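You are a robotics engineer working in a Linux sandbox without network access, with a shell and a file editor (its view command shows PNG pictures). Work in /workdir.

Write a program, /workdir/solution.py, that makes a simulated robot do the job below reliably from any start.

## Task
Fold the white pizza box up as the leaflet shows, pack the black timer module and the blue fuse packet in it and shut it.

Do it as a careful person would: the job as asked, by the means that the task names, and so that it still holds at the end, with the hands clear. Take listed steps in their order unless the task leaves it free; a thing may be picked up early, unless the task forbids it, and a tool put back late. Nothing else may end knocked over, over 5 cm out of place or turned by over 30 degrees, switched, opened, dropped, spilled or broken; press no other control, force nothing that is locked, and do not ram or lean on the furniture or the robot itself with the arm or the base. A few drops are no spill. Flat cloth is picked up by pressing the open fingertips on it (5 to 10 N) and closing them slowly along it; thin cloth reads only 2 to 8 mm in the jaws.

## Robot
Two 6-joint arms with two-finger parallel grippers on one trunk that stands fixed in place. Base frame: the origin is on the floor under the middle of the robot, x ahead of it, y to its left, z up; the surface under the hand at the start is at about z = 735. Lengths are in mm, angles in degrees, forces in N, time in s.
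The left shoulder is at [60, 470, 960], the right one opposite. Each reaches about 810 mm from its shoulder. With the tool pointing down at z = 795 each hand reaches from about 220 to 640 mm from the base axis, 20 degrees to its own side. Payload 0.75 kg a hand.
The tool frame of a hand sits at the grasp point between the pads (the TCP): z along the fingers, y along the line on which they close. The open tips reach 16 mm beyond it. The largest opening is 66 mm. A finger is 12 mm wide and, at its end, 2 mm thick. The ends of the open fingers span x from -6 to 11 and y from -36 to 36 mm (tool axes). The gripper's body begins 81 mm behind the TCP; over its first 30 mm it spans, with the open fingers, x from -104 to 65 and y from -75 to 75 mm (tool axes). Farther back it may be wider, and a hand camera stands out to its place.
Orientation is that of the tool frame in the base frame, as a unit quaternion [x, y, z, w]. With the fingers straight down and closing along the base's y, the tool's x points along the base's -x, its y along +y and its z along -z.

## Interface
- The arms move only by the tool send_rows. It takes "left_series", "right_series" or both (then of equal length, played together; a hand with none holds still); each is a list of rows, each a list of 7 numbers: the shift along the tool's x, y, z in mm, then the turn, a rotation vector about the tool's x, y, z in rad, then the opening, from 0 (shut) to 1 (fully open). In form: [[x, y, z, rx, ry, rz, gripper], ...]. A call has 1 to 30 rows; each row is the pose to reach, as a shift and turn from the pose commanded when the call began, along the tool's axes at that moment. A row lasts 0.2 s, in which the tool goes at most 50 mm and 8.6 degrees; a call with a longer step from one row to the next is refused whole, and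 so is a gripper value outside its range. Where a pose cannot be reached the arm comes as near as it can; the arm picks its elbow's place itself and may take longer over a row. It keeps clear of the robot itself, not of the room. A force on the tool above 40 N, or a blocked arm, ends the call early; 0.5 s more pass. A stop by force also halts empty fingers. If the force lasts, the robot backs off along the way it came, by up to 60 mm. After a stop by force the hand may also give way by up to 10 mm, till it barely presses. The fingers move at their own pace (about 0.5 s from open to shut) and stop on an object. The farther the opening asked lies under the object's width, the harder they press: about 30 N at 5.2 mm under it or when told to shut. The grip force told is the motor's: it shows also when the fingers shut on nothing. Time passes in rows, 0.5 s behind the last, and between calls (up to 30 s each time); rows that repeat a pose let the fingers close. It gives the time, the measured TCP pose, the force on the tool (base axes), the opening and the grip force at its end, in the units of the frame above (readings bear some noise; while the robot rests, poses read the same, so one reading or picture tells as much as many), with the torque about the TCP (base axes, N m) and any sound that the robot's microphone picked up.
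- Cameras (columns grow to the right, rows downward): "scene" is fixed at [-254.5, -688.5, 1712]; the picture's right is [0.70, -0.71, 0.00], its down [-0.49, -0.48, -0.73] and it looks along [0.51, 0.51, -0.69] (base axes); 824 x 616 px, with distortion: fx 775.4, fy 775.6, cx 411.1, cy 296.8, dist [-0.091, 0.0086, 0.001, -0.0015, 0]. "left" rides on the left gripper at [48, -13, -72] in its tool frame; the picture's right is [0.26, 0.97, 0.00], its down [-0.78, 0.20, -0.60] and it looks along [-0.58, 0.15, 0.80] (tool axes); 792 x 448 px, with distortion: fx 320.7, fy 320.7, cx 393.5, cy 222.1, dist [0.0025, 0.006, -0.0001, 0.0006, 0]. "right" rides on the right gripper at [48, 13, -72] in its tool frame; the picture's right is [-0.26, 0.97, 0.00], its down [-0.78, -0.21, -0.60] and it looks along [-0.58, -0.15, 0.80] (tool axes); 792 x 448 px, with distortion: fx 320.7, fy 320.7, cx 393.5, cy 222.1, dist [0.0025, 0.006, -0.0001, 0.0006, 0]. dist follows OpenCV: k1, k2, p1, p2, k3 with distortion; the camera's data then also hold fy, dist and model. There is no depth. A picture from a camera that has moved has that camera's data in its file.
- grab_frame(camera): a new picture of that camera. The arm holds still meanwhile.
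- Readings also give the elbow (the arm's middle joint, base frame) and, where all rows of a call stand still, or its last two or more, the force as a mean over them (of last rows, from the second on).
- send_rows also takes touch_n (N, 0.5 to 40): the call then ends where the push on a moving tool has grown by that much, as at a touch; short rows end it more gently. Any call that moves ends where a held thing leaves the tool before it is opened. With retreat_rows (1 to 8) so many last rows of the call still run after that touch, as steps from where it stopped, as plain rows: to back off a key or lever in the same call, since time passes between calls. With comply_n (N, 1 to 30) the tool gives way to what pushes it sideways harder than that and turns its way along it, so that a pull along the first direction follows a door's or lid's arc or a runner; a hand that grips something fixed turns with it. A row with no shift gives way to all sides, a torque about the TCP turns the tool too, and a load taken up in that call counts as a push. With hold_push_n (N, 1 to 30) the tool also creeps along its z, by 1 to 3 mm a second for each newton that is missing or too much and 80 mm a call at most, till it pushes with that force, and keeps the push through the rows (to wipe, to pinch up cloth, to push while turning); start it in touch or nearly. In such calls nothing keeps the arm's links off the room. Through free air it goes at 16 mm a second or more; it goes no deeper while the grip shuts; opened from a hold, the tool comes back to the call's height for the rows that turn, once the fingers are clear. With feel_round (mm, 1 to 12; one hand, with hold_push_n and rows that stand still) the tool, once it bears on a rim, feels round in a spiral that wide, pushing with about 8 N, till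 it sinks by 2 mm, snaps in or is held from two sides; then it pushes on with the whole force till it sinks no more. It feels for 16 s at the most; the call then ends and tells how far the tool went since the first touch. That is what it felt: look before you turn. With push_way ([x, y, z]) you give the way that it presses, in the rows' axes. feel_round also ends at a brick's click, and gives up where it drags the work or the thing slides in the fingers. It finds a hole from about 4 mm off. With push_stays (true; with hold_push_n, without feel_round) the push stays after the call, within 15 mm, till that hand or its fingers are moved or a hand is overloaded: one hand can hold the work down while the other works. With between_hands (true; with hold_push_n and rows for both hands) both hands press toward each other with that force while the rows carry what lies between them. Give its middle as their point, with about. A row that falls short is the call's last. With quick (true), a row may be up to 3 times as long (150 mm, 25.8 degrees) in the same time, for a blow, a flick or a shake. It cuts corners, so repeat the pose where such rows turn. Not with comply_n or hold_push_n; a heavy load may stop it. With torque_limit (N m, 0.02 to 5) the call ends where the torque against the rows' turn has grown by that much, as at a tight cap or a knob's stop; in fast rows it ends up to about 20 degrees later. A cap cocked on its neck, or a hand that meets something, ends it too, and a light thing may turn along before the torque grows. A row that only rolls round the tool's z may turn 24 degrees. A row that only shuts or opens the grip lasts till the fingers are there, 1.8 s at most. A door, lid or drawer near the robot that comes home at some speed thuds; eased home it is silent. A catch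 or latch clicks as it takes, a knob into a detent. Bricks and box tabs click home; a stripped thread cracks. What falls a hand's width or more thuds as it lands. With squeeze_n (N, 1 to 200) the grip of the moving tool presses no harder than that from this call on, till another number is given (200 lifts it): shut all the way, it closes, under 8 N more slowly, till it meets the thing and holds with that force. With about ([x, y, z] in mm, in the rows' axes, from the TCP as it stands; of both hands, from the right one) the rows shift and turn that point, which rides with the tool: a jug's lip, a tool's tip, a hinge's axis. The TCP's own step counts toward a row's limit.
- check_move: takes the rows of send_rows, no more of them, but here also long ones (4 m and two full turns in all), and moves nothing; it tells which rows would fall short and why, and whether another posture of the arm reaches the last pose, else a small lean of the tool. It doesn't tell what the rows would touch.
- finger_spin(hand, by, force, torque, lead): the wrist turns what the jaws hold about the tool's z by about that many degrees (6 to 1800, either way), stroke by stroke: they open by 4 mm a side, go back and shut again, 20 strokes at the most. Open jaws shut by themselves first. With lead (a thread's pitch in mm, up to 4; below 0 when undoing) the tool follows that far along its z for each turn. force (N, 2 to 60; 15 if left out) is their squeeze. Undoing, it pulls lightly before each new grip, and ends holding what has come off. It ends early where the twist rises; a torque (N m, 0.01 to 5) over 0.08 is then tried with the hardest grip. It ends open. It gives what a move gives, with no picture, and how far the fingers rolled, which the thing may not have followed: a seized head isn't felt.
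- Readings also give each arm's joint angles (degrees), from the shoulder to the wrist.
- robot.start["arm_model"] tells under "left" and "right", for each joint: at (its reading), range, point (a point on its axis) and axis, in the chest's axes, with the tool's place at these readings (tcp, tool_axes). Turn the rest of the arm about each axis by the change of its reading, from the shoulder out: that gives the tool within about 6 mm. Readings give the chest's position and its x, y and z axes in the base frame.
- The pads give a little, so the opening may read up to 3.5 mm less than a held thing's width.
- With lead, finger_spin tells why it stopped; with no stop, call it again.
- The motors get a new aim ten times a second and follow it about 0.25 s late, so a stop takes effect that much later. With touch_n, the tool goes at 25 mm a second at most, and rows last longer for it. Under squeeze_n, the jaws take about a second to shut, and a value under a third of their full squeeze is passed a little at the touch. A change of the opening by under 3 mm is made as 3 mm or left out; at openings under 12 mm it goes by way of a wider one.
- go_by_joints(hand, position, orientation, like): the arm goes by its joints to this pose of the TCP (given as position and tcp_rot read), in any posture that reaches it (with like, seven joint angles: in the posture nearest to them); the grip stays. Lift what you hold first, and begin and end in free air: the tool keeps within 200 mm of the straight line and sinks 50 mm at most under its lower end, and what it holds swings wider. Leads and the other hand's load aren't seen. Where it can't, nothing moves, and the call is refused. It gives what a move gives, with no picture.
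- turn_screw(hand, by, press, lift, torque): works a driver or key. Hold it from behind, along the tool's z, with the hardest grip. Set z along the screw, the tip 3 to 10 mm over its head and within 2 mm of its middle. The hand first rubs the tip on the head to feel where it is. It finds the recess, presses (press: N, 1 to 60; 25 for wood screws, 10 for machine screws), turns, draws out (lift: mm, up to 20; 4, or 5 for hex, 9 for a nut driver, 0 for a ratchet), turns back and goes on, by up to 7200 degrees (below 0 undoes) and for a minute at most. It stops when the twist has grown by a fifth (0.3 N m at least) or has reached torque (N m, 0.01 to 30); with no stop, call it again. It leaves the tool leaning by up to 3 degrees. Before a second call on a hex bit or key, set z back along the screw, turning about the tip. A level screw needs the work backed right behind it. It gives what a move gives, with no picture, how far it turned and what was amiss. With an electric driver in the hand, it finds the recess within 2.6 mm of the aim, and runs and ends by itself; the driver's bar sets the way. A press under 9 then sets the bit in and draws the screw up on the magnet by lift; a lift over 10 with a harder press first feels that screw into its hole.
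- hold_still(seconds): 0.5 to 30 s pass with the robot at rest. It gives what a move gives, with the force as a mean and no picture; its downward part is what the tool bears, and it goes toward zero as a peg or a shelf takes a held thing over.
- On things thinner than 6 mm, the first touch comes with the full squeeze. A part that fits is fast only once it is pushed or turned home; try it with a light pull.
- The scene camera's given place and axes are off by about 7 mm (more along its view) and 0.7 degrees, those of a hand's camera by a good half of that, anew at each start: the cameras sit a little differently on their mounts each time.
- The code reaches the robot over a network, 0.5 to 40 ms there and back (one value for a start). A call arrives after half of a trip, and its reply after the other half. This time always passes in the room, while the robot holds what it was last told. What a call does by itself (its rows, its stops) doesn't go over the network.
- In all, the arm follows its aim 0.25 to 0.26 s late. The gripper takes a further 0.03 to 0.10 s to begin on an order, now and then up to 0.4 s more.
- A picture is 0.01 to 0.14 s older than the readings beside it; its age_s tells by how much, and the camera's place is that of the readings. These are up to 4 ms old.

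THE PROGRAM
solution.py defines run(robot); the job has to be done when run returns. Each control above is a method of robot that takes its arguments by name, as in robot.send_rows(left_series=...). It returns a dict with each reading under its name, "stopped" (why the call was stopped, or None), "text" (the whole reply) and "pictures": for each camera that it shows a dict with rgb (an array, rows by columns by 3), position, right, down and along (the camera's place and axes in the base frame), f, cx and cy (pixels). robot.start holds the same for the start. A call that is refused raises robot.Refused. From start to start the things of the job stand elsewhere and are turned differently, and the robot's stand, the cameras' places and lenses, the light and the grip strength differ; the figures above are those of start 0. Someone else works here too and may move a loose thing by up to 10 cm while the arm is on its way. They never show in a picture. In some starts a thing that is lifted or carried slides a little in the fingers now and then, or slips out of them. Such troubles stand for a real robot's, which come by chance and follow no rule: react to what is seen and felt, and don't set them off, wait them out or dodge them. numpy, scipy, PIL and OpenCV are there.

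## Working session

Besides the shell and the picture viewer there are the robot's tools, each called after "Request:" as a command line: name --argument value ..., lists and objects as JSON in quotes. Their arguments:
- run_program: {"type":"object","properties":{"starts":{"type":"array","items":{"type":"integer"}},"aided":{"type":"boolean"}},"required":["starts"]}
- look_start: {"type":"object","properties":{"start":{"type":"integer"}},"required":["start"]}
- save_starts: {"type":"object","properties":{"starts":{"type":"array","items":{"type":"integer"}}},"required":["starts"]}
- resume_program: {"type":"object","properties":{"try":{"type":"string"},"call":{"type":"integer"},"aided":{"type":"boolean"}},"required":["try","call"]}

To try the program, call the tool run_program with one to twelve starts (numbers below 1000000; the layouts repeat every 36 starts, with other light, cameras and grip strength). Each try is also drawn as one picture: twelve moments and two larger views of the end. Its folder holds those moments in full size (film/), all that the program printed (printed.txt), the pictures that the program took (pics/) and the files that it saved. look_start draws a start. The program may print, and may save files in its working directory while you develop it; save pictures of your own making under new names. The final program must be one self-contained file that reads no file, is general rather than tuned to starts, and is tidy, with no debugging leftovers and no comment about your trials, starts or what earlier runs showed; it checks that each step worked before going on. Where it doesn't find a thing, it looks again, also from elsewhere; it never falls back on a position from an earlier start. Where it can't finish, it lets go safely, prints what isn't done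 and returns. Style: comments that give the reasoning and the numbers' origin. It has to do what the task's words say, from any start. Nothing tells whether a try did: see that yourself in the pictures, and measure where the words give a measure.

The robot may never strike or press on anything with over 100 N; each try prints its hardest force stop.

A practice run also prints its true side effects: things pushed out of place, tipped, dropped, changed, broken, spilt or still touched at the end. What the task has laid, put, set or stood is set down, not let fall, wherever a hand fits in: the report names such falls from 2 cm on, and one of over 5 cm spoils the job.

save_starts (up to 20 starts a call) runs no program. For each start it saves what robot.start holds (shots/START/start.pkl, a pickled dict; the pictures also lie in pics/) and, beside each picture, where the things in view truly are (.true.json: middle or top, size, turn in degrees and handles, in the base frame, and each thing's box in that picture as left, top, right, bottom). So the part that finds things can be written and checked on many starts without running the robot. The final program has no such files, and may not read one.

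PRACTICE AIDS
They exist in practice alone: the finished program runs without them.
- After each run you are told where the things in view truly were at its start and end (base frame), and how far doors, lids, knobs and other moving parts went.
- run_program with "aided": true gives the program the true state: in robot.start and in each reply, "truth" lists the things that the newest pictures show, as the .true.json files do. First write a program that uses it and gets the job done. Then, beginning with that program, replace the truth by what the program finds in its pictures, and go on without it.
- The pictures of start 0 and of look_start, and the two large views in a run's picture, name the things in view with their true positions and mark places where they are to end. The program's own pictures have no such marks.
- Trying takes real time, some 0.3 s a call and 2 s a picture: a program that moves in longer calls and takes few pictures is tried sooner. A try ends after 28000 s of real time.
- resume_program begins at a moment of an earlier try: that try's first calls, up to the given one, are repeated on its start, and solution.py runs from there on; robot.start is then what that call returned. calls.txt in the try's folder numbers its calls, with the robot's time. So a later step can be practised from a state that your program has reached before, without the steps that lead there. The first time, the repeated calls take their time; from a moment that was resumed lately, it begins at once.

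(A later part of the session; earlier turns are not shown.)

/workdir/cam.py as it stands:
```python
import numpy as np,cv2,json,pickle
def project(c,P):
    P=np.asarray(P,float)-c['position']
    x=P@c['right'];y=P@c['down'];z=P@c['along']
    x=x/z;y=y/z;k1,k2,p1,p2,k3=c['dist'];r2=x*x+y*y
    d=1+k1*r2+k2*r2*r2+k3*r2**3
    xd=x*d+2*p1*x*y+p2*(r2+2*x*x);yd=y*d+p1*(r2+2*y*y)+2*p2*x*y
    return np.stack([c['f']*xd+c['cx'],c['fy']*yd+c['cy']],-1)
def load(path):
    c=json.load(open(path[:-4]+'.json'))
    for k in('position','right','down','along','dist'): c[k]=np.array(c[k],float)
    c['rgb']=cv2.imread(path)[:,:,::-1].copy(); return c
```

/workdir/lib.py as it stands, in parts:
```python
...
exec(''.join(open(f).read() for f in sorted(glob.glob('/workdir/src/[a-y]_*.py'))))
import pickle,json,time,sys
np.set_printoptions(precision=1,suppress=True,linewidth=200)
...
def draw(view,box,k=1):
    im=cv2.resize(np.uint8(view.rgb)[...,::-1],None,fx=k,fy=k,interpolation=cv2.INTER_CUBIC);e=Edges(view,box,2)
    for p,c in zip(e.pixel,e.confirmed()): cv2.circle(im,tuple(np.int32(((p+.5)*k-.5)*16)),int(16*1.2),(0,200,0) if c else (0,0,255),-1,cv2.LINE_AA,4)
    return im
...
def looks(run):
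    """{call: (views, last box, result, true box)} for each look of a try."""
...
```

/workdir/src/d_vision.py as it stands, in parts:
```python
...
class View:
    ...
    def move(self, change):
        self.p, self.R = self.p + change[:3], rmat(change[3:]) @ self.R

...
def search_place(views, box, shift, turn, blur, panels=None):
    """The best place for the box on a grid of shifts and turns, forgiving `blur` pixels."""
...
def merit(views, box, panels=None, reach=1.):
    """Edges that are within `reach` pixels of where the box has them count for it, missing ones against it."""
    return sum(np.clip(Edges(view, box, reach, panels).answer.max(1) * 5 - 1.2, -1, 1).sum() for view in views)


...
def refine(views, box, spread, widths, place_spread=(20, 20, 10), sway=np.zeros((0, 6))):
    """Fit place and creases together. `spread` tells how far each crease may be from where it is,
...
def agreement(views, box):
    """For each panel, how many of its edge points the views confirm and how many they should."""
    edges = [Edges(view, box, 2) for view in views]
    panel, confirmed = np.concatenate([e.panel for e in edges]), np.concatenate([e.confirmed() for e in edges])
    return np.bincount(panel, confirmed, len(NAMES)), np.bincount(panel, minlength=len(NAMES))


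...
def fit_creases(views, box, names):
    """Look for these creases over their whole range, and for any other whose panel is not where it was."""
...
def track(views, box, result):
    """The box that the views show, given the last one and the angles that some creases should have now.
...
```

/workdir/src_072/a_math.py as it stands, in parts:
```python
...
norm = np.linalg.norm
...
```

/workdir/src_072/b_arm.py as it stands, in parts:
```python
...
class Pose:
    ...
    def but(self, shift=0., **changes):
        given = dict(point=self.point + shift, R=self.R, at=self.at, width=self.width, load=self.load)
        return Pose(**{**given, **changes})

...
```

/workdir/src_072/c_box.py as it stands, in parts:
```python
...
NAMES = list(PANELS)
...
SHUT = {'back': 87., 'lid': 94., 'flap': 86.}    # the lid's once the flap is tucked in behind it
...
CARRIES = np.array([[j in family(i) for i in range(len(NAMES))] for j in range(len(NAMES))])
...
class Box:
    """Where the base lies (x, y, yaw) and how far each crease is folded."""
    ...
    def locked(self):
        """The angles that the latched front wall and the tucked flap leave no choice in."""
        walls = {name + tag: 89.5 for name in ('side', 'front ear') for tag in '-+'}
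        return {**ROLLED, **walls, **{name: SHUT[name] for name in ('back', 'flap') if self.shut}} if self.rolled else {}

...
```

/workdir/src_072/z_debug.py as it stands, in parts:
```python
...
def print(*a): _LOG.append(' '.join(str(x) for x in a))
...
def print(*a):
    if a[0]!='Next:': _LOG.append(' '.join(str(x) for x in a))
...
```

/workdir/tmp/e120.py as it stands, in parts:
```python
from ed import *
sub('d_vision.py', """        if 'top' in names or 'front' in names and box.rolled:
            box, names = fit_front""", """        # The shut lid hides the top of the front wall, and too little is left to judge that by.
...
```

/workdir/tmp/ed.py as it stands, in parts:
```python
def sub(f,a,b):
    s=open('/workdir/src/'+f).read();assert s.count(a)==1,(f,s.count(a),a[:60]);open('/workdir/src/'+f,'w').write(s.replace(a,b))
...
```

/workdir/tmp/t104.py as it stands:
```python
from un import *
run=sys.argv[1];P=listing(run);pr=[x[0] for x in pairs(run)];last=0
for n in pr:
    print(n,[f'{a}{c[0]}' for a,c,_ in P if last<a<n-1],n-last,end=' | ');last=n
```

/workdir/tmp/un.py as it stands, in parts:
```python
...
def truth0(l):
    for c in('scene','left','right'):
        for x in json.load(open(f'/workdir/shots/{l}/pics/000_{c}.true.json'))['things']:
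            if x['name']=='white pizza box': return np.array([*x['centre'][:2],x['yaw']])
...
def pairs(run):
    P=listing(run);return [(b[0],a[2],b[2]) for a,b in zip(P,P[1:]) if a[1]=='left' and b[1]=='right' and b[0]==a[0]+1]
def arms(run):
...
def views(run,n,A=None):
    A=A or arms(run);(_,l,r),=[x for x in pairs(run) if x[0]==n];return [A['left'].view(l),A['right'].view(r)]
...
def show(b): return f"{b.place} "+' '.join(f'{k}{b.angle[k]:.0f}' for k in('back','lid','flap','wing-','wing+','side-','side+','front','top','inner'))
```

```bash
cd /workdir && ls runs | tail -30; ls runs/072_start281; cat > tmp/t106.py <<'EOF'
from un import *
run='072_start281';A=arms(run)
pl,an=pickle.load(open('tmp/st281_818.pkl','rb'));rng=np.random.default_rng(0)
for n in (853,883,914):
    for k in range(5):
        V=views(run,n,A);t=time.time()
        b0=Box(pl+rng.normal(size=3)*[2,2,1],an)
        b=track(V,b0,SHUT)
        if b is None: print(n,k,'lost');continue
        c,e=agreement(V,b);print(n,k,show(b),b.shut,c.sum(),e.sum(),round(time.time()-t,1),flush=True)
        b=track(V,b,{})
        if b is None: print('   again lost');continue
        c,e=agreement(V,b);print('   again',show(b),b.shut,c.sum(),e.sum(),flush=True)
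EOF
./py tmp/t106.py
```

```text
069_start195
069_start198
069_start201
069_start204
069_start207
070_start217
070_start220
070_start223
070_start226
070_start229
070_start232
070_start235
070_start238
070_start241
070_start244
070_start247
070_start250
071_start226
072_start226
072_start254
072_start257
072_start260
072_start263
072_start266
072_start269
072_start272
072_start275
072_start278
072_start281
072_start284
cal.pkl
calls.txt
film
film.png
pics
printed.txt
solution.py
853 0 [441.5  43.7 -11.1] back87 lid96 flap86 wing-100 wing+93 side-90 side+90 front89 top83 inner96 True 234.0 325 23.2
   again [441.5  43.7 -11.1] back87 lid96 flap86 wing-100 wing+93 side-90 side+90 front89 top83 inner96 True 234.0 325
853 1 [441.5  43.7 -11.1] back87 lid96 flap86 wing-100 wing+93 side-90 side+90 front89 top83 inner96 True 234.0 325 19.7
   again [441.5  43.7 -11.1] back87 lid96 flap86 wing-100 wing+93 side-90 side+90 front89 top83 inner96 True 234.0 325
853 2 [441.5  43.7 -11.1] back87 lid96 flap86 wing-100 wing+93 side-90 side+90 front89 top83 inner96 True 234.0 325 23.2
   again [441.5  43.7 -11.1] back87 lid96 flap86 wing-100 wing+93 side-90 side+90 front89 top83 inner96 True 234.0 325
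853 3 [441.5  43.7 -11.1] back87 lid96 flap86 wing-100 wing+93 side-90 side+90 front89 top83 inner96 True 234.0 325 23.2
   again [441.5  43.7 -11.1] back87 lid96 flap86 wing-100 wing+93 side-90 side+90 front89 top83 inner96 True 234.0 325
853 4 [441.5  43.7 -11.1] back87 lid96 flap86 wing-100 wing+93 side-90 side+90 front89 top83 inner96 True 234.0 325 24.1
   again [441.5  43.7 -11.1] back87 lid96 flap86 wing-100 wing+93 side-90 side+90 front89 top83 inner96 True 234.0 325
883 0 [444.2  38.4 -10.9] back87 lid97 flap86 wing-100 wing+93 side-90 side+90 front89 top83 inner96 True 220.0 336 19.1
   again [444.2  38.4 -10.9] back87 lid97 flap86 wing-100 wing+93 side-90 side+90 front89 top83 inner96 True 220.0 336
883 1 [444.2  38.4 -10.9] back87 lid97 flap86 wing-100 wing+93 side-90 side+90 front89 top83 inner96 True 220.0 336 20.9
   again [444.2  38.4 -10.9] back87 lid97 flap86 wing-100 wing+93 side-90 side+90 front89 top83 inner96 True 220.0 336
883 2 [444.2  38.4 -10.9] back87 lid97 flap86 wing-100 wing+93 side-90 side+90 front89 top83 inner96 True 220.0 336 22.4
   again [444.2  38.4 -10.9] back87 lid97 flap86 wing-100 wing+93 side-90 side+90 front89 top83 inner96 True 220.0 336
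883 3 [444.2  38.4 -10.9] back87 lid97 flap86 wing-100 wing+93 side-90 side+90 front89 top83 inner96 True 220.0 336 21.5
   again [444.2  38.4 -10.9] back87 lid97 flap86 wing-100 wing+93 side-90 side+90 front89 top83 inner96 True 220.0 336
883 4 [444.2  38.4 -10.9] back87 lid97 flap86 wing-100 wing+93 side-90 side+90 front89 top83 inner96 True 220.0 336 21.7
   again [444.2  38.4 -10.9] back87 lid97 flap86 wing-100 wing+93 side-90 side+90 front89 top83 inner96 True 220.0 336
914 0 [445.1  29.2 -11.9] back87 lid97 flap86 wing-100 wing+93 side-90 side+90 front89 top83 inner96 True 229.0 336 20.3
   again [445.   29.3 -11.9] back87 lid97 flap86 wing-100 wing+93 side-90 side+90 front89 top83 inner96 True 228.0 336
914 1 [445.1  29.2 -11.9] back87 lid97 flap86 wing-100 wing+93 side-90 side+90 front89 top83 inner96 True 229.0 336 21.1
   again [445.   29.3 -11.9] back87 lid97 flap86 wing-100 wing+93 side-90 side+90 front89 top83 inner96 True 228.0 336
914 2 [445.1  29.2 -11.9] back87 lid97 flap86 wing-100 wing+93 side-90 side+90 front89 top83 inner96 True 229.0 336 19.7
   again [445.   29.3 -11.9] back87 lid97 flap86 wing-100 wing+93 side-90 side+90 front89 top83 inner96 True 228.0 336
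914 3 [445.1  29.2 -11.9] back87 lid97 flap86 wing-100 wing+93 side-90 side+90 front89 top83 inner96 True 229.0 336 19.5
   again [445.   29.3 -11.9] back87 lid97 flap86 wing-100 wing+93 side-90 side+90 front89 top83 inner96 True 228.0 336
914 4 [445.1  29.2 -11.9] back87 lid97 flap86 wing-100 wing+93 side-90 side+90 front89 top83 inner96 True 229.0 336 19.0
   again [445.   29.3 -11.9] back87 lid97 flap86 wing-100 wing+93 side-90 side+90 front89 top83 inner96 True 228.0 336
```

```bash
cd /workdir && cat runs/072_start254/printed.txt | head -30; ./py tmp/t104.py 072_start254 | cut -c1-900; cat tmp/t81.py
```

```text
Next: lift side-
Next: lift side+
Next: fold side-
Next: lift side-
Next: fold side+
Next: ear front ear+
Next: ear front ear-
Next: ear back ear-
Next: ear back ear+
Next: tip front
Next: roll front
Next: tip flap
Next: fold flap
Next: tip wing-
Next: tip wing+
Next: fold wing+
Next: fold wing-
Next: raise back
Next: pack timer module
Next: pack fuse packet
Next: shut lid
The box is folded, packed and shut.
71 ['7l', '12l', '14l', '17l', '19l', '23l', '25l', '28l', '31l', '34l', '36l', '42r', '44r', '47r', '49r', '52r', '54r', '57r', '59r', '62r', '64r'] 71 | 81 ['74l'] 10 | 91 ['83l'] 10 | 100 ['93l'] 9 | 111 ['104l'] 11 | 130 ['113l', '115r'] 19 | 144 ['132r', '134l'] 14 | 161 ['147r', '149l'] 17 | 176 ['164l', '166r'] 15 | 192 ['178l', '180r'] 16 | 208 ['194l', '196r'] 16 | 222 ['210l'] 14 | 239 ['225r', '227l'] 17 | 253 ['241r', '244l'] 14 | 270 ['255l', '257r'] 17 | 289 ['273l', '275r'] 19 | 303 ['291l'] 14 | 329 ['306l', '308r'] 26 | 342 ['332l'] 13 | 355 ['345r'] 13 | 372 ['358l', '360r'] 17 | 388 ['374r', '376l'] 16 | 401 ['390r'] 13 | 416 ['404l', '406r'] 15 | 436 ['419l', '421r'] 20 | 450 ['439r'] 14 | 461 ['452r', '454l'] 11 | 472 ['463r'] 11 |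 488 ['475l', '477r'] 16 | 498 ['490l'] 10 | 510 ['500r'] 12 | 528 ['514r', '516l'] 18 | 560 ['532r', '534r', '539r', '546r', '557r'] 32 |
import sys,json,cv2,numpy as np,os
# t81.py RUN_startN x,y  n1 n2 ... : crops around the box of the look pairs (n = second picture's number)
def crop(p,c,S=330,span=400):
    j=json.load(open(p[:-3]+'json'));im=cv2.imread(p);d=np.array(c)-j['position'];z=d@j['along']
    x,y=j['f']*(d@j['right'])/z+j['cx'],j['f']*(d@j['down'])/z+j['cy'];k=S/(j['f']*span/z)
    r=cv2.warpAffine(im,np.array([[k,0,S/2-k*x],[0,k,S/2-k*y]]),(S,S));cv2.putText(r,os.path.basename(p),(4,18),0,.5,(0,0,255),1);return r
d='runs/'+sys.argv[1]+'/pics/';c=[*eval(sys.argv[2]),760]
T=[]
for n in sys.argv[3:]:
    for m in (int(n)-1,int(n)):
        for cam in('left','right','scene'):
            p=f'{d}{m:03d}_{cam}.png'
            if os.path.exists(p): T.append(crop(p,c))
while len(T)%4: T.append(T[0]*0)
cv2.imwrite('tmp/o.png',np.vstack([np.hstack(T[i:i+4]) for i in range(0,len(T),4)]))
```

```bash
cd /workdir && cat > tmp/t107.py <<'EOF'
from un import *
run='072_start254';A=arms(run)
res={130:{'side-':14},144:{'side+':14},161:{'side-':86},176:{'side-':14},192:{'side+':86}}
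box=Box(truth0(254%36))
for n,_,_ in pairs(run):
    if n>200: break
    V=views(run,n,A);r=res.get(n,{});best=None
    for turn in(0,-45,45,-90,90,135,-135,180):
        b=track(V,box.but(place=box.place+[0,0,turn]),r) if turn==0 or not r else None
        if b:
            c,e=agreement(V,b)
            if c.sum()>.68*e.sum() or r: best=b;break
    if not best: print(n,'lost',flush=True);continue
    box=best;print(n,show(box),c.sum(),e.sum(),r and list(r)[0],flush=True)
    pickle.dump((box.place,box.angle),open(f'tmp/st254_{n}.pkl','wb'))
    if n==161: cv2.imwrite('tmp/o.png',np.vstack([draw(v,box,1.5) for v in V]))
EOF
./py tmp/t107.py
```

```text
71 [460.   41.    9.4] back0 lid-0 flap0 wing-0 wing+1 side-0 side+0 front0 top-0 inner-0 355.0 357 {}
81 [436.6  34.1 -16.3] back0 lid-0 flap0 wing-0 wing+1 side-1 side+1 front0 top0 inner-0 377.0 379 {}
91 [413.4  35.2 -36.7] back0 lid-0 flap1 wing-0 wing+0 side--0 side+0 front0 top-0 inner-1 388.0 390 {}
100 [390.9  34.3 -65.7] back0 lid-0 flap1 wing-1 wing+-0 side-0 side+-0 front0 top0 inner-0 429.0 443 {}
111 [386.4  16.3 -93.6] back-0 lid0 flap1 wing-0 wing+-0 side--1 side+-2 front-0 top1 inner0 368.0 370 {}
130 [388.1  16.6 -93.4] back-0 lid0 flap1 wing-2 wing+0 side-13 side+0 front-0 top1 inner1 401.0 409 side-
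144 [390.9  19.3 -93.5] back-0 lid0 flap0 wing-1 wing+1 side-18 side+12 front-0 top1 inner1 438.0 438 side+
161 [391.4  19.2 -93.5] back-0 lid0 flap0 wing-2 wing+1 side-85 side+14 front-0 top1 inner1 344.0 344 side-
176 [391.9  25.5 -94.1] back-1 lid1 flap1 wing-2 wing+1 side-85 side+15 front-1 top1 inner1 377.0 387 side-
192 [392.5  25.5 -94. ] back-1 lid1 flap1 wing-2 wing+1 side-85 side+81 front-1 top2 inner3 362.0 375 side+
```

```bash
cd /workdir && cat > tmp/t108.py <<'EOF'
from un import *
run='072_start254';A=arms(run)
pl,an=pickle.load(open('tmp/st254_144.pkl','rb'));rng=np.random.default_rng(0)
for k in range(14):
    V=views(run,161,A)
    for v in V: v.move(rng.normal(size=6)*[.4,.4,.4,.08,.08,.08])
    b0=Box(pl+rng.normal(size=3)*[1,1,.5],an)
    b=track(V,b0,{'side-':86})
    c,e=agreement(V,b);print(k,show(b),c.sum(),e.sum(),round(merit(V,b)),round(merit(V,b.but({'side-':85}))),round(merit(V,b.but({'side-':3}))),flush=True)
V=views(run,161,A);b=track(V,Box(pl,an),{'side-':86})
for a in range(-12,125,3): print(a,round(merit(V,b.but({'side-':a}),CARRIES[NAMES.index('side-')]),1),end=' | ')
EOF
./py tmp/t108.py
```

```text
0 [392.1  18.9 -93.5] back-1 lid1 flap0 wing-2 wing+2 side-85 side+14 front-1 top1 inner2 346.0 346 343 343 280
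1 [391.4  19.3 -93.5] back-0 lid-0 flap0 wing-1 wing+1 side-86 side+14 front1 top0 inner0 342.0 343 340 341 275
2 [391.1  19.8 -93.4] back1 lid-1 flap0 wing-2 wing+0 side-2 side+14 front1 top-0 inner-0 319.0 339 317 273 318
3 [390.9  19.1 -93.4] back-2 lid2 flap1 wing-1 wing+1 side--1 side+12 front-1 top1 inner2 304.0 343 316 276 318
4 [391.4  18.3 -93.5] back0 lid-0 flap0 wing-2 wing+2 side--0 side+15 front-0 top2 inner2 322.0 341 317 279 321
5 [390.4  18.4 -93.4] back-1 lid1 flap0 wing-2 wing+2 side--1 side+13 front-1 top2 inner3 319.0 342 318 282 322
6 [391.2  18.6 -93.4] back-2 lid2 flap1 wing-1 wing+2 side--2 side+12 front-2 top2 inner2 303.0 344 316 285 321
7 [390.8  18.5 -93.5] back2 lid-3 flap0 wing-2 wing+2 side-2 side+16 front2 top-0 inner-1 311.0 336 315 271 316
8 [391.4  18.6 -93.5] back-0 lid1 flap0 wing-2 wing+2 side-85 side+14 front-1 top1 inner1 345.0 345 342 342 279
9 [391.8  18.8 -93.5] back0 lid-0 flap0 wing-2 wing+2 side-2 side+16 front1 top0 inner0 322.0 341 321 276 321
10 [391.4  18.1 -93.5] back-2 lid2 flap1 wing-2 wing+2 side-84 side+13 front-1 top2 inner2 332.0 346 329 324 291
11 [391.8  20.2 -93.5] back-1 lid1 flap0 wing-2 wing+0 side-86 side+12 front0 top1 inner1 344.0 344 341 341 277
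12 [392.1  19.  -93.5] back0 lid-0 flap0 wing-2 wing+1 side-1 side+15 front1 top0 inner-0 323.0 342 320 278 321
13 [391.4  18.8 -93.5] back1 lid-1 flap0 wing-3 wing+1 side-86 side+14 front1 top-0 inner-1 341.0 343 340 339 271
-12 -47.3 | -9 -47.8 | -6 -12.4 | -3 -5.3 | 0 1.8 | 3 6.2 | 6 9.2 | 9 -24.3 | 12 -26.5 | 15 -31.5 | 18 -31.9 | 21 -31.9 | 24 -31.7 | 27 -35.1 | 30 -36.1 | 33 -36.6 | 36 -35.8 | 39 -34.8 | 42 -35.1 | 45 -38.5 | 48 -44.8 | 51 -49.0 | 54 -46.6 | 57 -40.3 | 60 -36.8 | 63 -23.9 | 66 -5.0 | 69 2.2 | 72 -33.7 | 75 -33.3 | 78 -47.6 | 81 -7.6 | 84 64.4 | 87 63.3 | 90 -51.4 | 93 -68.9 | 96 -70.0 | 99 -70.0 | 102 -68.2 | 105 -69.6 | 108 -70.0 | 111 -70.0 | 114 -69.6 | 117 -69.7 | 120 -48.5 | 123 -37.5 | 
```

View /workdir/tmp/o.png

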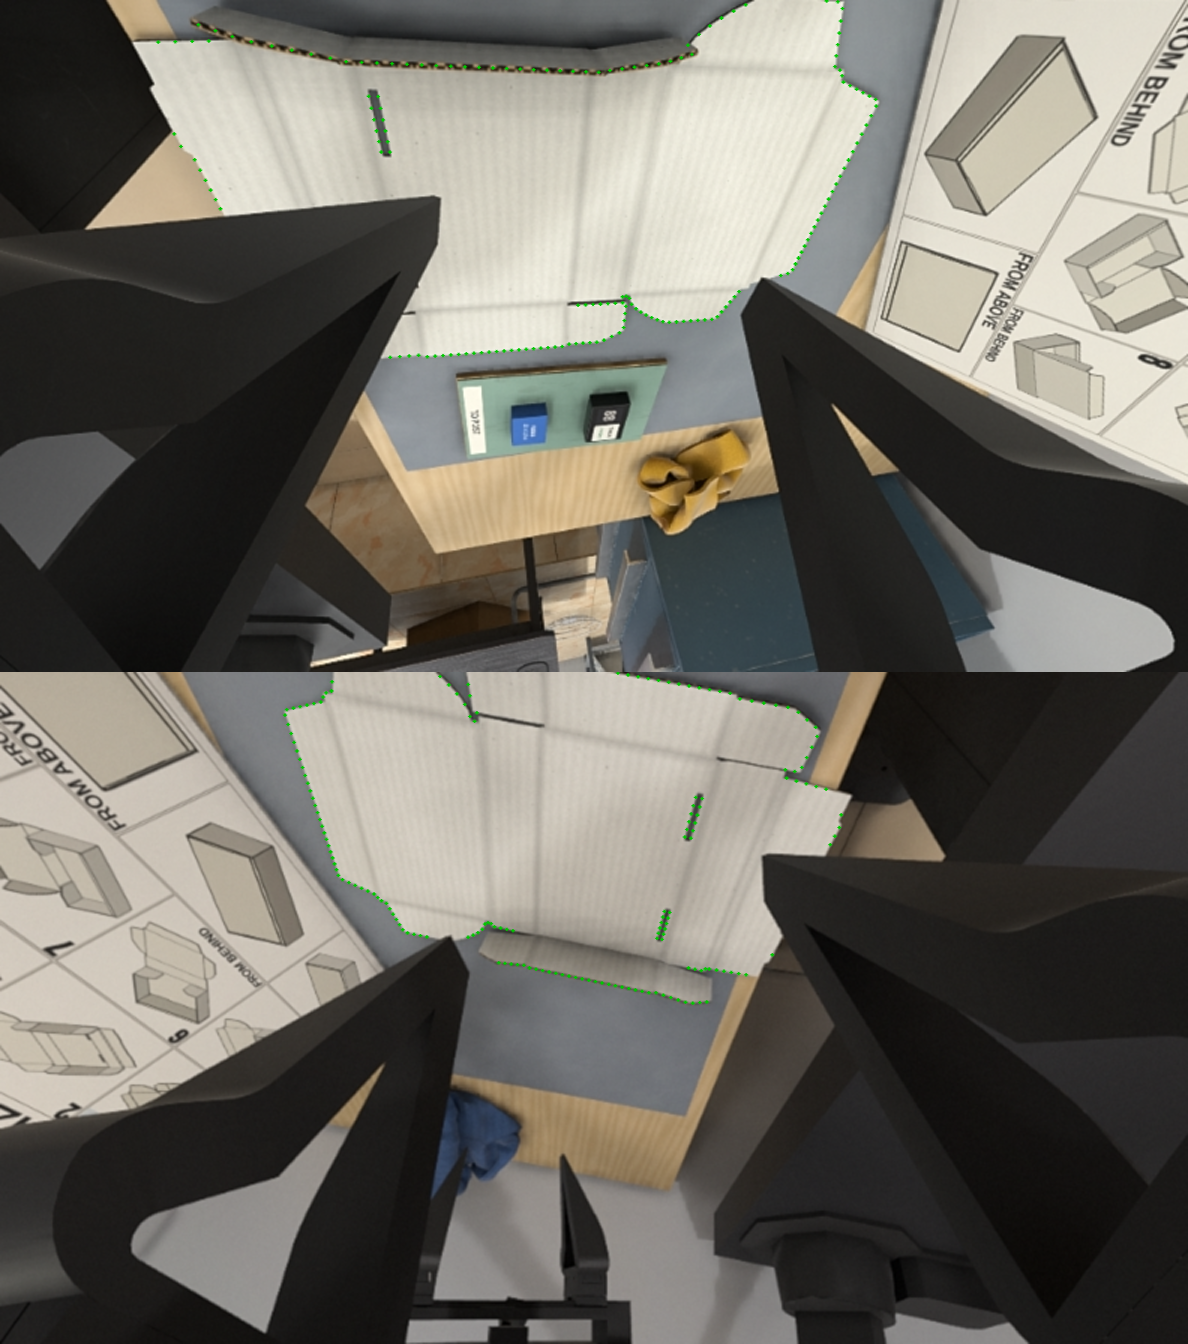

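```bash
cd /workdir && sed -n 40,80p lib.py; ls runs/*/rec.pkl | awk -F/ '{print $2}' | cut -c1-3 | uniq -c | tail -12; grep -l "looks(" tmp/*.py | tail -5; df -h /workdir | tail -1
```

```text
    """{call: (views, last box, result, true box)} for each look of a try."""
    d=sorted(glob.glob(f'/workdir/runs/{run}*'))[0];st=pickle.load(open(d+'/state.pkl','rb'));F=frames_of(run);out={}
    n0=min(st['marks']) if not F or F[0][0]<min(st['marks']) and 'RESUME=(' in open(d+'/solution.py').read() else 0
    n0=int(re.search(r'RESUME=\((\d+)',open(d+'/solution.py').read())[1]) if n0 else 0
    def view(n):
        (_,c,p,reply,_),=[f for f in F if f[0]+n0==n];bot=_B();bot.reply=reply;arm=Arm(bot,c);arm.cal=st['cal'][c=='right'];return View(load(p),*arm.camera())
    for n,(place,angle,result,stage) in st['marks'].items():
        try: out[n]=([view(n+1),view(n+2)],Box(place,angle),result,Box(*st['truth'][n]) if n in st.get('truth',{}) else None)
        except ValueError: pass
    return out
def pic(run,n):
    """View and state of call n of a try."""
    d=sorted(glob.glob(f'/workdir/runs/{run}*'),key=len)[0];st=pickle.load(open(d+'/state.pkl','rb'));F=frames_of(d.split('/')[-1]+'/')if 0 else frames_of(d.split('/')[-1])
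    src=open(d+'/solution.py').read();n0=int(re.search(r'RESUME=\((\d+)',src)[1]) if 'RESUME=(' in src else 0
    (_,c,p,reply,truth),=[f for f in F if f[0]+n0==n];bot=_B();bot.reply=reply;arm=Arm(bot,c);arm.cal=st['cal'][c=='right'];return View(load(p),*arm.camera()),st,arm,truth
TN={'white pizza box':('base',0,0),'front wall':('front',0,-83.2),'wall top':('top',0,-108.2),'inner wall':('inner',0,-132.5),'back wall':('back',0,83.3),'lid':('lid',0,161.3),'lid flap':('flap',0,234.9)}
for w,s,t in(('left',-1,'-'),('right',1,'+')):
    TN.update({w+' side':('side'+t,s*113.2,0),w+' front ear':('front ear'+t,s*113,-85.3),w+' back ear':('back ear'+t,s*113,82.6),w+' lid wing':('wing'+t,s*102.7,164)})
def truth_box(T,st):
    last=max(e['n'] for e in T.values());b=T['white pizza box']
    box=Box((*b['centre'][:2],b['yaw']),{TN[n][0]:e['now'] for n,e in T.items() if n in TN and 'now' in e})
    use=[n for n,e in T.items() if n in TN and e['n']>=last-1]
    def res(x):
        R,t=box.but(place=x).frames();return np.concatenate([(t[NAMES.index(TN[n][0])]+R[NAMES.index(TN[n][0])]@[*TN[n][1:],0]-T[n]['centre'])[:2] for n in use]+[(x-box.place)*.05])
    t=box.but(place=least_squares(res,box.place,loss='soft_l1').x);a,b=[Box(p) for p in st['g']]
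    return t.but(place=[*(b.origin+b.R@a.R.T@(t.origin-a.origin))[:2],wrap(t.place[2]+b.place[2]-a.place[2])])
def all_glances(run):
    d=sorted(glob.glob(f'/workdir/runs/{run}*'),key=len)[0];st=pickle.load(open(d+'/state.pkl','rb'))
    for n,c,p,reply,T in frames_of(run):
        if n in st['glances']:
            bot=_B();bot.reply=reply;arm=Arm(bot,c);arm.cal=st['cal'][c=='right'];place,angle,loose=st['glances'][n]
            yield n,View(load(p),*arm.camera()),arm,Box(place,angle),loose,truth_box(T,st) if T else None
     12 056
      1 057
      4 060
      1 061
      1 062
      1 063
      1 064
      1 065
      1 066
      1 067
      1 068
     12 069
tmp/t36.py
tmp/t42.py
tmp/t7.py
tmp/t73.py
tmp/t8.py
/dev/vda        252G   13G   69G  16% /
```

```bash
cd /workdir && cat tmp/t73.py; cat > tmp/t109.py <<'EOF'
from lib import *
import re
def track2(views, box, result):
    shifts = np.array(list(product(range(-110, 111, 55), range(-110, 111, 55), (0, -22, 22))))
    shifts, found = shifts[np.argsort(norm(shifts * [1, 1, 2], axis=1))], []
    def share(candidate):
        confirmed, expected = (n.sum() for n in agreement(views, candidate))
        return confirmed / max(expected, 50)
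    extra=[]
    for group in (shifts[:1], shifts[1:19], shifts[19:]):
        guesses = [refine(views, search_place(views, box.but(angles, box.place + shift), 36, 13, 2.5), dict.fromkeys(result, 8), (4, 3, 2))
                   for shift in group for angles in ([result, {}] if result else [{}])]
        for guess in sorted(guesses, key=share, reverse=True)[:2]:
            found.append(fit_creases(views, guess, result)); extra.append(fit_creases(views, guess, ()))
        if max(map(share, found)) > .75: break
    return [max(f, key=lambda c: merit(views, c)) for f in (found,found+extra)]
for run in sys.argv[1:]:
    for n,(V,b0,r,T) in looks(run).items():
        if not r or T is None: continue
        a,b=track2(V,b0,r)
        err=lambda x:max((abs(x.angle[k]-T.angle[k]),k) for k in NAMES[1:] if k not in x.locked() and not (T.shut and 'wing' in k or T.shut and 'ear' in k))
        ea,eb=err(a),err(b)
        if max(ea[0],eb[0])>7 or abs(ea[0]-eb[0])>2: print(run,n,list(r)[0],'old %.0f %s'%ea,'new %.0f %s'%eb,round(merit(V,a)),round(merit(V,b)),flush=True)
    print(run,'done',flush=True)
EOF
sed -i 's/^import pickle,json,time,sys/import pickle,json,time,sys,re/' lib.py
export OMP_NUM_THREADS=1 OPENBLAS_NUM_THREADS=1
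(timeout 560 ./py tmp/t109.py 069_start186 069_start174 069_start177 069_start180 069_start183 069_start189 > tmp/a1.txt 2>&1 &
timeout 560 ./py tmp/t109.py 069_start192 069_start195 069_start198 069_start201 069_start204 069_start207 > tmp/a2.txt 2>&1; wait); cat tmp/a1.txt tmp/a2.txt
```

```text
from lib import *
L=looks('056_start70')
ims=[]
for n in (573,576,579):
    views,box,result,t=L[n];t0=time.time()
    shifts = np.array(list(product(range(-110, 111, 55), range(-110, 111, 55), (0, -22, 22))))
    b=t.but(t.locked());c,e=agreement(views,b);print(n,box.place,t.place,c.sum(),e.sum())
    b2=refine(views,b,{},(4,2.5,1.6));c,e=agreement(views,b2);print('   refined',c.sum(),e.sum(),b2.place-b.place)
    if n<579: ims.append(np.hstack([draw(v,b2) for v in views]))
cv2.imwrite('/workdir/tmp/o.png',np.vstack(ims))
069_start186 167 side- old 83 side- new 1 lid 312 340
069_start186 328 front old 10 inner new 10 inner 272 272
069_start186 done
069_start174 done
069_start177 done
069_start180 done
069_start183 done
069_start189 done
069_start192 463 back old 12 lid new 12 lid 240 240
069_start192 done
069_start195 done
069_start198 done
069_start201 done
069_start204 done
069_start207 done
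```

```bash
cd /workdir/tmp && cat > e121.py <<'EOF'
from ed import *
sub('d_vision.py', """            found.append(fit_creases(views, guess, result))
""", """            # Looked for over its whole range, a crease may settle on a chance likeness, so the guess competes as well.
            found += [fit_creases(views, guess, names) for names in ([result, ()] if result else [()])]
""")
EOF
python3 e121.py && cd .. && cat src/[a-y]_*.py > solution.py && python3 tmp/lint.py solution.py | tail -8; cp solution.py final_073.py; diff final_072.py solution.py; ./py tmp/t108.py | head -14 | cut -c1-130
```

```text
unused local v __init__ 1535
unused local s __init__ 1535
unused local flat work 1546
unused local square reach 1850
unused globals {'run', 'j', '_'}
stored never read set()
read never defined {'append', 'extend'}
longest line 139
851c851,852
<         if 'top' in names or 'front' in names and box.rolled:
---
>         # The shut lid hides the top of the front wall, and too little is left to judge that by.
>         if not box.shut and ('top' in names or 'front' in names and box.rolled):
880c881,882
<             found.append(fit_creases(views, guess, result))
---
>             # Looked for over its whole range, a crease may settle on a chance likeness, so the guess competes as well.
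>             found += [fit_creases(views, guess, names) for names in ([result, ()] if result else [()])]
2204c2206,2207
<             if not placed and (score < 3 or not eyes.lies_well()):
---
>             # A lid that is most of the way down covers the side walls, by which the box would be taken.
>             if not placed and (score < 3 or not eyes.lies_well()) and eyes.box.total('back', 'lid') < 130:
0 [392.1  18.9 -93.5] back-1 lid1 flap0 wing-2 wing+2 side-85 side+14 front-1 top1 inner2 346.0 346 343 343 280
1 [391.4  19.3 -93.5] back-0 lid-0 flap0 wing-1 wing+1 side-86 side+14 front1 top0 inner0 342.0 343 340 341 275
2 [391.1  19.8 -93.4] back1 lid-1 flap0 wing-2 wing+0 side-86 side+14 front1 top-0 inner-0 333.0 344 337 339 271
3 [390.9  19.  -93.4] back-2 lid2 flap1 wing-1 wing+0 side-84 side+12 front-0 top1 inner2 326.0 347 338 337 275
4 [391.4  18.3 -93.5] back0 lid-0 flap0 wing-2 wing+2 side-85 side+15 front-0 top1 inner1 344.0 344 341 341 279
5 [390.5  18.3 -93.4] back-1 lid1 flap0 wing-2 wing+2 side-85 side+14 front-1 top2 inner2 340.0 344 341 341 280
6 [391.3  18.4 -93.3] back-2 lid2 flap2 wing-1 wing+2 side-84 side+13 front-1 top1 inner1 317.0 344 320 314 290
7 [390.9  18.5 -93.5] back2 lid-3 flap0 wing-2 wing+2 side-86 side+16 front2 top-0 inner-1 316.0 342 329 336 270
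8 [391.4  18.6 -93.5] back-0 lid1 flap0 wing-2 wing+2 side-85 side+14 front-1 top1 inner1 345.0 345 342 342 279
9 [391.8  18.8 -93.5] back0 lid-0 flap0 wing-2 wing+2 side-85 side+16 front2 top-0 inner-1 335.0 343 338 340 276
10 [391.4  18.1 -93.5] back-2 lid2 flap1 wing-2 wing+2 side-84 side+13 front-1 top2 inner2 332.0 346 330 324 291
11 [391.8  20.2 -93.5] back-1 lid1 flap0 wing-2 wing+0 side-86 side+12 front0 top1 inner1 344.0 344 341 341 277
12 [392.1  19.  -93.5] back0 lid-1 flap0 wing-2 wing+1 side-86 side+15 front1 top0 inner-0 340.0 344 340 340 277
13 [391.4  18.8 -93.5] back1 lid-1 flap0 wing-3 wing+1 side-86 side+14 front1 top-0 inner-1 341.0 343 340 339 271
Exception ignored on flushing sys.stdout:
BrokenPipeError: [Errno 32] Broken pipe
```

Request:
run_program --starts '[288,291,294,297,300,303,306,309,312,315,318,321]'

```text
start 288: the program ran to its end; ended at 1546 s after 677 calls; force stops 0; side effects: none; picture: runs/073_start288/film.png
truly, at the start (base frame, mm): white pizza box middle [403.0, -40.0, 736.0], turned -6.0 degrees; black timer module middle [387.0, -299.0, 752.0], turned -108.0 degrees; white pizza box inside top [403.0, -38.0, 738.0], turned -6.0 degrees; blue fuse packet middle [311.0, -273.0, 752.0], turned -108.0 degrees; white pizza box left back ear middle [300.0, 55.0, 736.0], turned to 0.0 degrees (shut 90.0, open 0.0); white pizza box back wall middle [413.0, 43.0, 736.0], turned to -0.0 degrees (shut 90.0, open 0.0); white pizza box left side middle [291.0, -27.0, 736.0], turned to 0.0 degrees (shut 90.0, open 0.0); white pizza box left lid wing middle [320.0, 135.0, 736.0], turned to 0.0 degrees (shut 90.0, open 0.0); white pizza box lid middle [421.0, 121.0, 736.0], turned to -0.0 degrees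 (shut 90.0, open 0.0); white pizza box front wall middle [394.0, -122.0, 736.0], turned to -0.0 degrees (shut 90.0, open 0.0); white pizza box left front ear middle [281.0, -112.0, 736.0], turned to -0.0 degrees (shut 90.0, open 0.0); white pizza box right back ear middle [525.0, 30.0, 736.0], turned to 0.0 degrees (shut 90.0, open 0.0); white pizza box wall top middle [391.0, -147.0, 736.0], turned to -0.0 degrees (shut 90.0, open 0.0); white pizza box right side middle [516.0, -52.0, 736.0], turned to 0.0 degrees (shut 90.0, open 0.0); white pizza box lid flap middle [430.0, 194.0, 736.0], turned to 0.0 degrees (shut 90.0, open 0.0); white pizza box right lid wing middle [524.0, 112.0, 736.0], turned to 0.0 degrees (shut 90.0, open 0.0)
truly, at the end (base frame, mm): white pizza box middle [320.0, -79.0, 736.0], turned 0.0 degrees; white pizza box inside top [320.0, -78.0, 738.0], turned 0.0 degrees; white pizza box wall top middle [320.0, -138.0, 780.0], turned to 81.7 degrees (shut 90.0, open 0.0); white pizza box left front ear middle [256.0, -138.0, 758.0], turned to 89.6 degrees (shut 90.0, open 0.0); white pizza box left lid wing middle [235.0, -74.0, 760.0], turned to 95.6 degrees (shut 90.0, open 0.0); white pizza box lid middle [320.0, -72.0, 776.0], turned to 96.0 degrees (shut 90.0, open 0.0); white pizza box left side middle [229.0, -80.0, 758.0], turned to 90.6 degrees (shut 90.0, open 0.0); white pizza box inner wall middle [320.0, -134.0, 759.0], turned to 97.2 degrees (shut 90.0, open 0.0); white pizza box front wall middle [320.0, -141.0, 758.0], turned to 89.4 degrees (shut 90.0, open 0.0); white pizza box lid flap middle [320.0, -130.0, 756.0], turned to 83.5 degrees (shut 90.0, open 0.0); white pizza box left back ear middle [253.0, -21.0, 758.0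], turned to 89.4 degrees (shut 90.0, open 0.0); white pizza box back wall middle [320.0, -17.0, 758.0], turned to 87.3 degrees (shut 90.0, open 0.0); white pizza box right side middle [412.0, -79.0, 758.0], turned to 89.8 degrees (shut 90.0, open 0.0); small goods board middle [345.0, -284.0, 739.0], turned -108.0 degrees
truly, parts that move: white pizza box left back ear turns from 90 (shut) to 0 (open) degrees: 0 at the start, -11.1 to 153.1 on the way, 89.4 at the end; white pizza box back wall turns from 90 (shut) to 0 (open) degrees: -0 at the start, -2.2 to 90.6 on the way, 87.3 at the end; white pizza box left side turns from 90 (shut) to 0 (open) degrees: 0 at the start, 0 to 139.3 on the way, 90.6 at the end; white pizza box left lid wing turns from 90 (shut) to 0 (open) degrees: 0 at the start, 0 to 162.5 on the way, 95.6 at the end; white pizza box lid turns from 90 (shut) to 0 (open) degrees: -0 at the start, -0.2 to 96 on the way, 96 at the end; white pizza box front wall turns from 90 (shut) to 0 (open) degrees: -0 at the start, -2.1 to 92 on the way, 89.4 at the end; white pizza box left front ear turns from 90 (shut) to 0 (open) degrees: -0 at the start, -11.1 to 145.5 on the way, 89.6 at the end; white pizza box right back ear turns from 90 (shut) to 0 (open) degrees: 0 at the start, -8.4 to 152.9 on the way, 89.4 at the end
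Next: lift side-
Next: lift side+
Next: fold side-
Next: fold side+
Next: ear front ear+
Next: ear front ear-
Next: ear back ear-
Next: ear back ear+
Next: tip front
Next: roll front
Next: tip flap
Next: fold flap
Next: tip wing-
Next: tip wing+
Next: fold wing+
Next: fold wing-
Next: raise back
Next: pack timer module
Next: pack fuse packet
Next: shut lid
The box is folded, packed and shut.

start 291: the program ran to its end; ended at 1276 s after 554 calls; force stops 0; side effects: none; picture: runs/073_start291/film.png
truly, at the start (base frame, mm): white pizza box middle [380.0, 7.0, 736.0], turned -6.0 degrees; black timer module middle [451.0, -313.0, 752.0], turned -174.0 degrees; white pizza box inside top [380.0, 9.0, 738.0], turned -6.0 degrees; blue fuse packet middle [443.0, -233.0, 752.0], turned -174.0 degrees; white pizza box left side middle [267.0, 19.0, 736.0], turned to 0.0 degrees (shut 90.0, open 0.0); white pizza box left back ear middle [276.0, 101.0, 736.0], turned to 0.0 degrees (shut 90.0, open 0.0); small goods board middle [447.0, -268.0, 739.0], turned -174.0 degrees; white pizza box back wall middle [388.0, 90.0, 736.0], turned to -0.0 degrees (shut 90.0, open 0.0); white pizza box left front ear middle [259.0, -66.0, 736.0], turned to -0.0 degrees (shut 90.0, open 0.0); white pizza box left lid wing middle [294.0, 181.0, 736.0], turned to 0.0 degrees (shut 90.0, open 0.0); white pizza box front wall middle [371.0, -75.0, 736.0], turned to -0.0 degrees (shut 90.0, open 0.0); white pizza box lid middle [396.0, 168.0, 736.0], turned to -0.0 degrees (shut 90.0, open 0.0); white pizza box inner wall middle [366.0, -124.0, 736.0], turned to 0.0 degrees (shut 90.0, open 0.0); white pizza box wall top middle [369.0, -100.0, 736.0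], turned to -0.0 degrees (shut 90.0, open 0.0); white pizza box right side middle [492.0, -4.0, 736.0], turned to 0.0 degrees (shut 90.0, open 0.0); white pizza box right back ear middle [500.0, 78.0, 736.0], turned to 0.0 degrees (shut 90.0, open 0.0)
truly, at the end (base frame, mm): white pizza box inside top [347.0, -56.0, 738.0], turned 0.0 degrees; white pizza box wall top middle [347.0, -116.0, 780.0], turned to 82.2 degrees (shut 90.0, open 0.0); white pizza box lid middle [347.0, -51.0, 776.0], turned to 95.9 degrees (shut 90.0, open 0.0); white pizza box inner wall middle [347.0, -112.0, 759.0], turned to 96.8 degrees (shut 90.0, open 0.0); white pizza box front wall middle [347.0, -120.0, 758.0], turned to 89.4 degrees (shut 90.0, open 0.0); white pizza box lid flap middle [347.0, -108.0, 756.0], turned to 83.6 degrees (shut 90.0, open 0.0); white pizza box right lid wing middle [432.0, -53.0, 760.0], turned to 95.8 degrees (shut 90.0, open 0.0); white pizza box right side middle [438.0, -58.0, 758.0], turned to 90.1 degrees (shut 90.0, open 0.0); white pizza box left lid wing middle [261.0, -52.0, 760.0], turned to 95.4 degrees (shut 90.0, open 0.0); white pizza box left side middle [256.0, -57.0, 758.0], turned to 90.9 degrees (shut 90.0, open 0.0); white pizza box back wall middle [347.0, 5.0, 758.0], turned to 87.3 degrees (shut 90.0, open 0.0); small goods board middle [447.0, -268.0, 739.0], turned -174.0 degrees; yellow towel middle [609.0, -437.0, 759.0], its own corners [[627.0, -353.0, 738.0], [683.0, -443.0, 740.0], [641.0, -587.0, 748.0], [632.0, -372.0, 775.0]], 24% lying open
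truly, parts that move: white pizza box left side turns from 90 (shut) to 0 (open) degrees: 0 at the start, 0 to 141.3 on the way, 90.9 at the end; white pizza box left back ear turns from 90 (shut) to 0 (open) degrees: 0 at the start, -14.4 to 153 on the way, 89.2 at the end; white pizza box back wall turns from 90 (shut) to 0 (open) degrees: -0 at the start, -2.8 to 90.6 on the way, 87.3 at the end; white pizza box left front ear turns from 90 (shut) to 0 (open) degrees: -0 at the start, -0.6 to 146.5 on the way, 90 at the end; white pizza box left lid wing turns from 90 (shut) to 0 (open) degrees: 0 at the start, 0 to 161.9 on the way, 95.4 at the end; white pizza box front wall turns from 90 (shut) to 0 (open) degrees: -0 at the start, -0.1 to 91.9 on the way, 89.4 at the end; white pizza box lid turns from 90 (shut) to 0 (open) degrees: -0 at the start, -0.1 to 95.9 on the way, 95.9 at the end; white pizza box inner wall turns from 90 (shut) to 0 (open) degrees: 0 at the start, 0 to 120.5 on the way, 96.8 at the end
Next: lift side-
Next: lift side+
Next: fold side-
Next: fold side+
Next: ear front ear+
Next: ear front ear-
Next: ear back ear-
Next: ear back ear+
Next: tip front
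Next: roll front
Next: tip flap
Next: fold flap
Next: tip wing-
Next: tip wing+
Next: fold wing+
Next: fold wing-
Next: raise back
Next: pack timer module
Next: pack fuse packet
Next: shut lid
The box is folded, packed and shut.

start 294: the program ran to its end; ended at 1349 s after 578 calls; force stops 0; side effects: none; picture: runs/073_start294/film.png
truly, at the start (base frame, mm): white pizza box middle [422.0, 74.0, 736.0], turned -35.0 degrees; black timer module middle [417.0, -329.0, 752.0], turned 161.0 degrees; white pizza box inside top [423.0, 75.0, 738.0], turned -35.0 degrees; blue fuse packet middle [442.0, -254.0, 752.0], turned 161.0 degrees; small goods board middle [431.0, -287.0, 739.0], turned 161.0 degrees; white pizza box left front ear middle [280.0, 68.0, 736.0], turned to -0.0 degrees (shut 90.0, open 0.0); white pizza box left side middle [328.0, 138.0, 736.0], turned to 0.0 degrees (shut 90.0, open 0.0); white pizza box front wall middle [374.0, 5.0, 736.0], turned to -0.0 degrees (shut 90.0, open 0.0); white pizza box wall top middle [360.0, -15.0, 736.0], turned to -0.0 degrees (shut 90.0, open 0.0); white pizza box inner wall middle [346.0, -35.0, 736.0], turned to 0.0 degrees (shut 90.0, open 0.0); white pizza box left back ear middle [375.0, 206.0, 736.0], turned to 0.0 degrees (shut 90.0, open 0.0); white pizza box right front ear middle [466.0, -60.0, 736.0], turned to -0.0 degrees (shut 90.0, open 0.0); white pizza box back wall middle [469.0, 143.0, 736.0], turned to -0.0 degrees (shut 90.0, open 0.0); yellow towel middle [609.0, -437.0, 759.0], its own corners [[627.0, -353.0, 738.0], [683.0, -443.0, 740.0], [641.0, -587.0, 748.0], [632.0, -372.0, 775.0]], 24% lying open; white pizza box right side middle [515.0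, 10.0, 736.0], turned to 0.0 degrees (shut 90.0, open 0.0); white pizza box left lid wing middle [430.0, 267.0, 736.0], turned to 0.0 degrees (shut 90.0, open 0.0)
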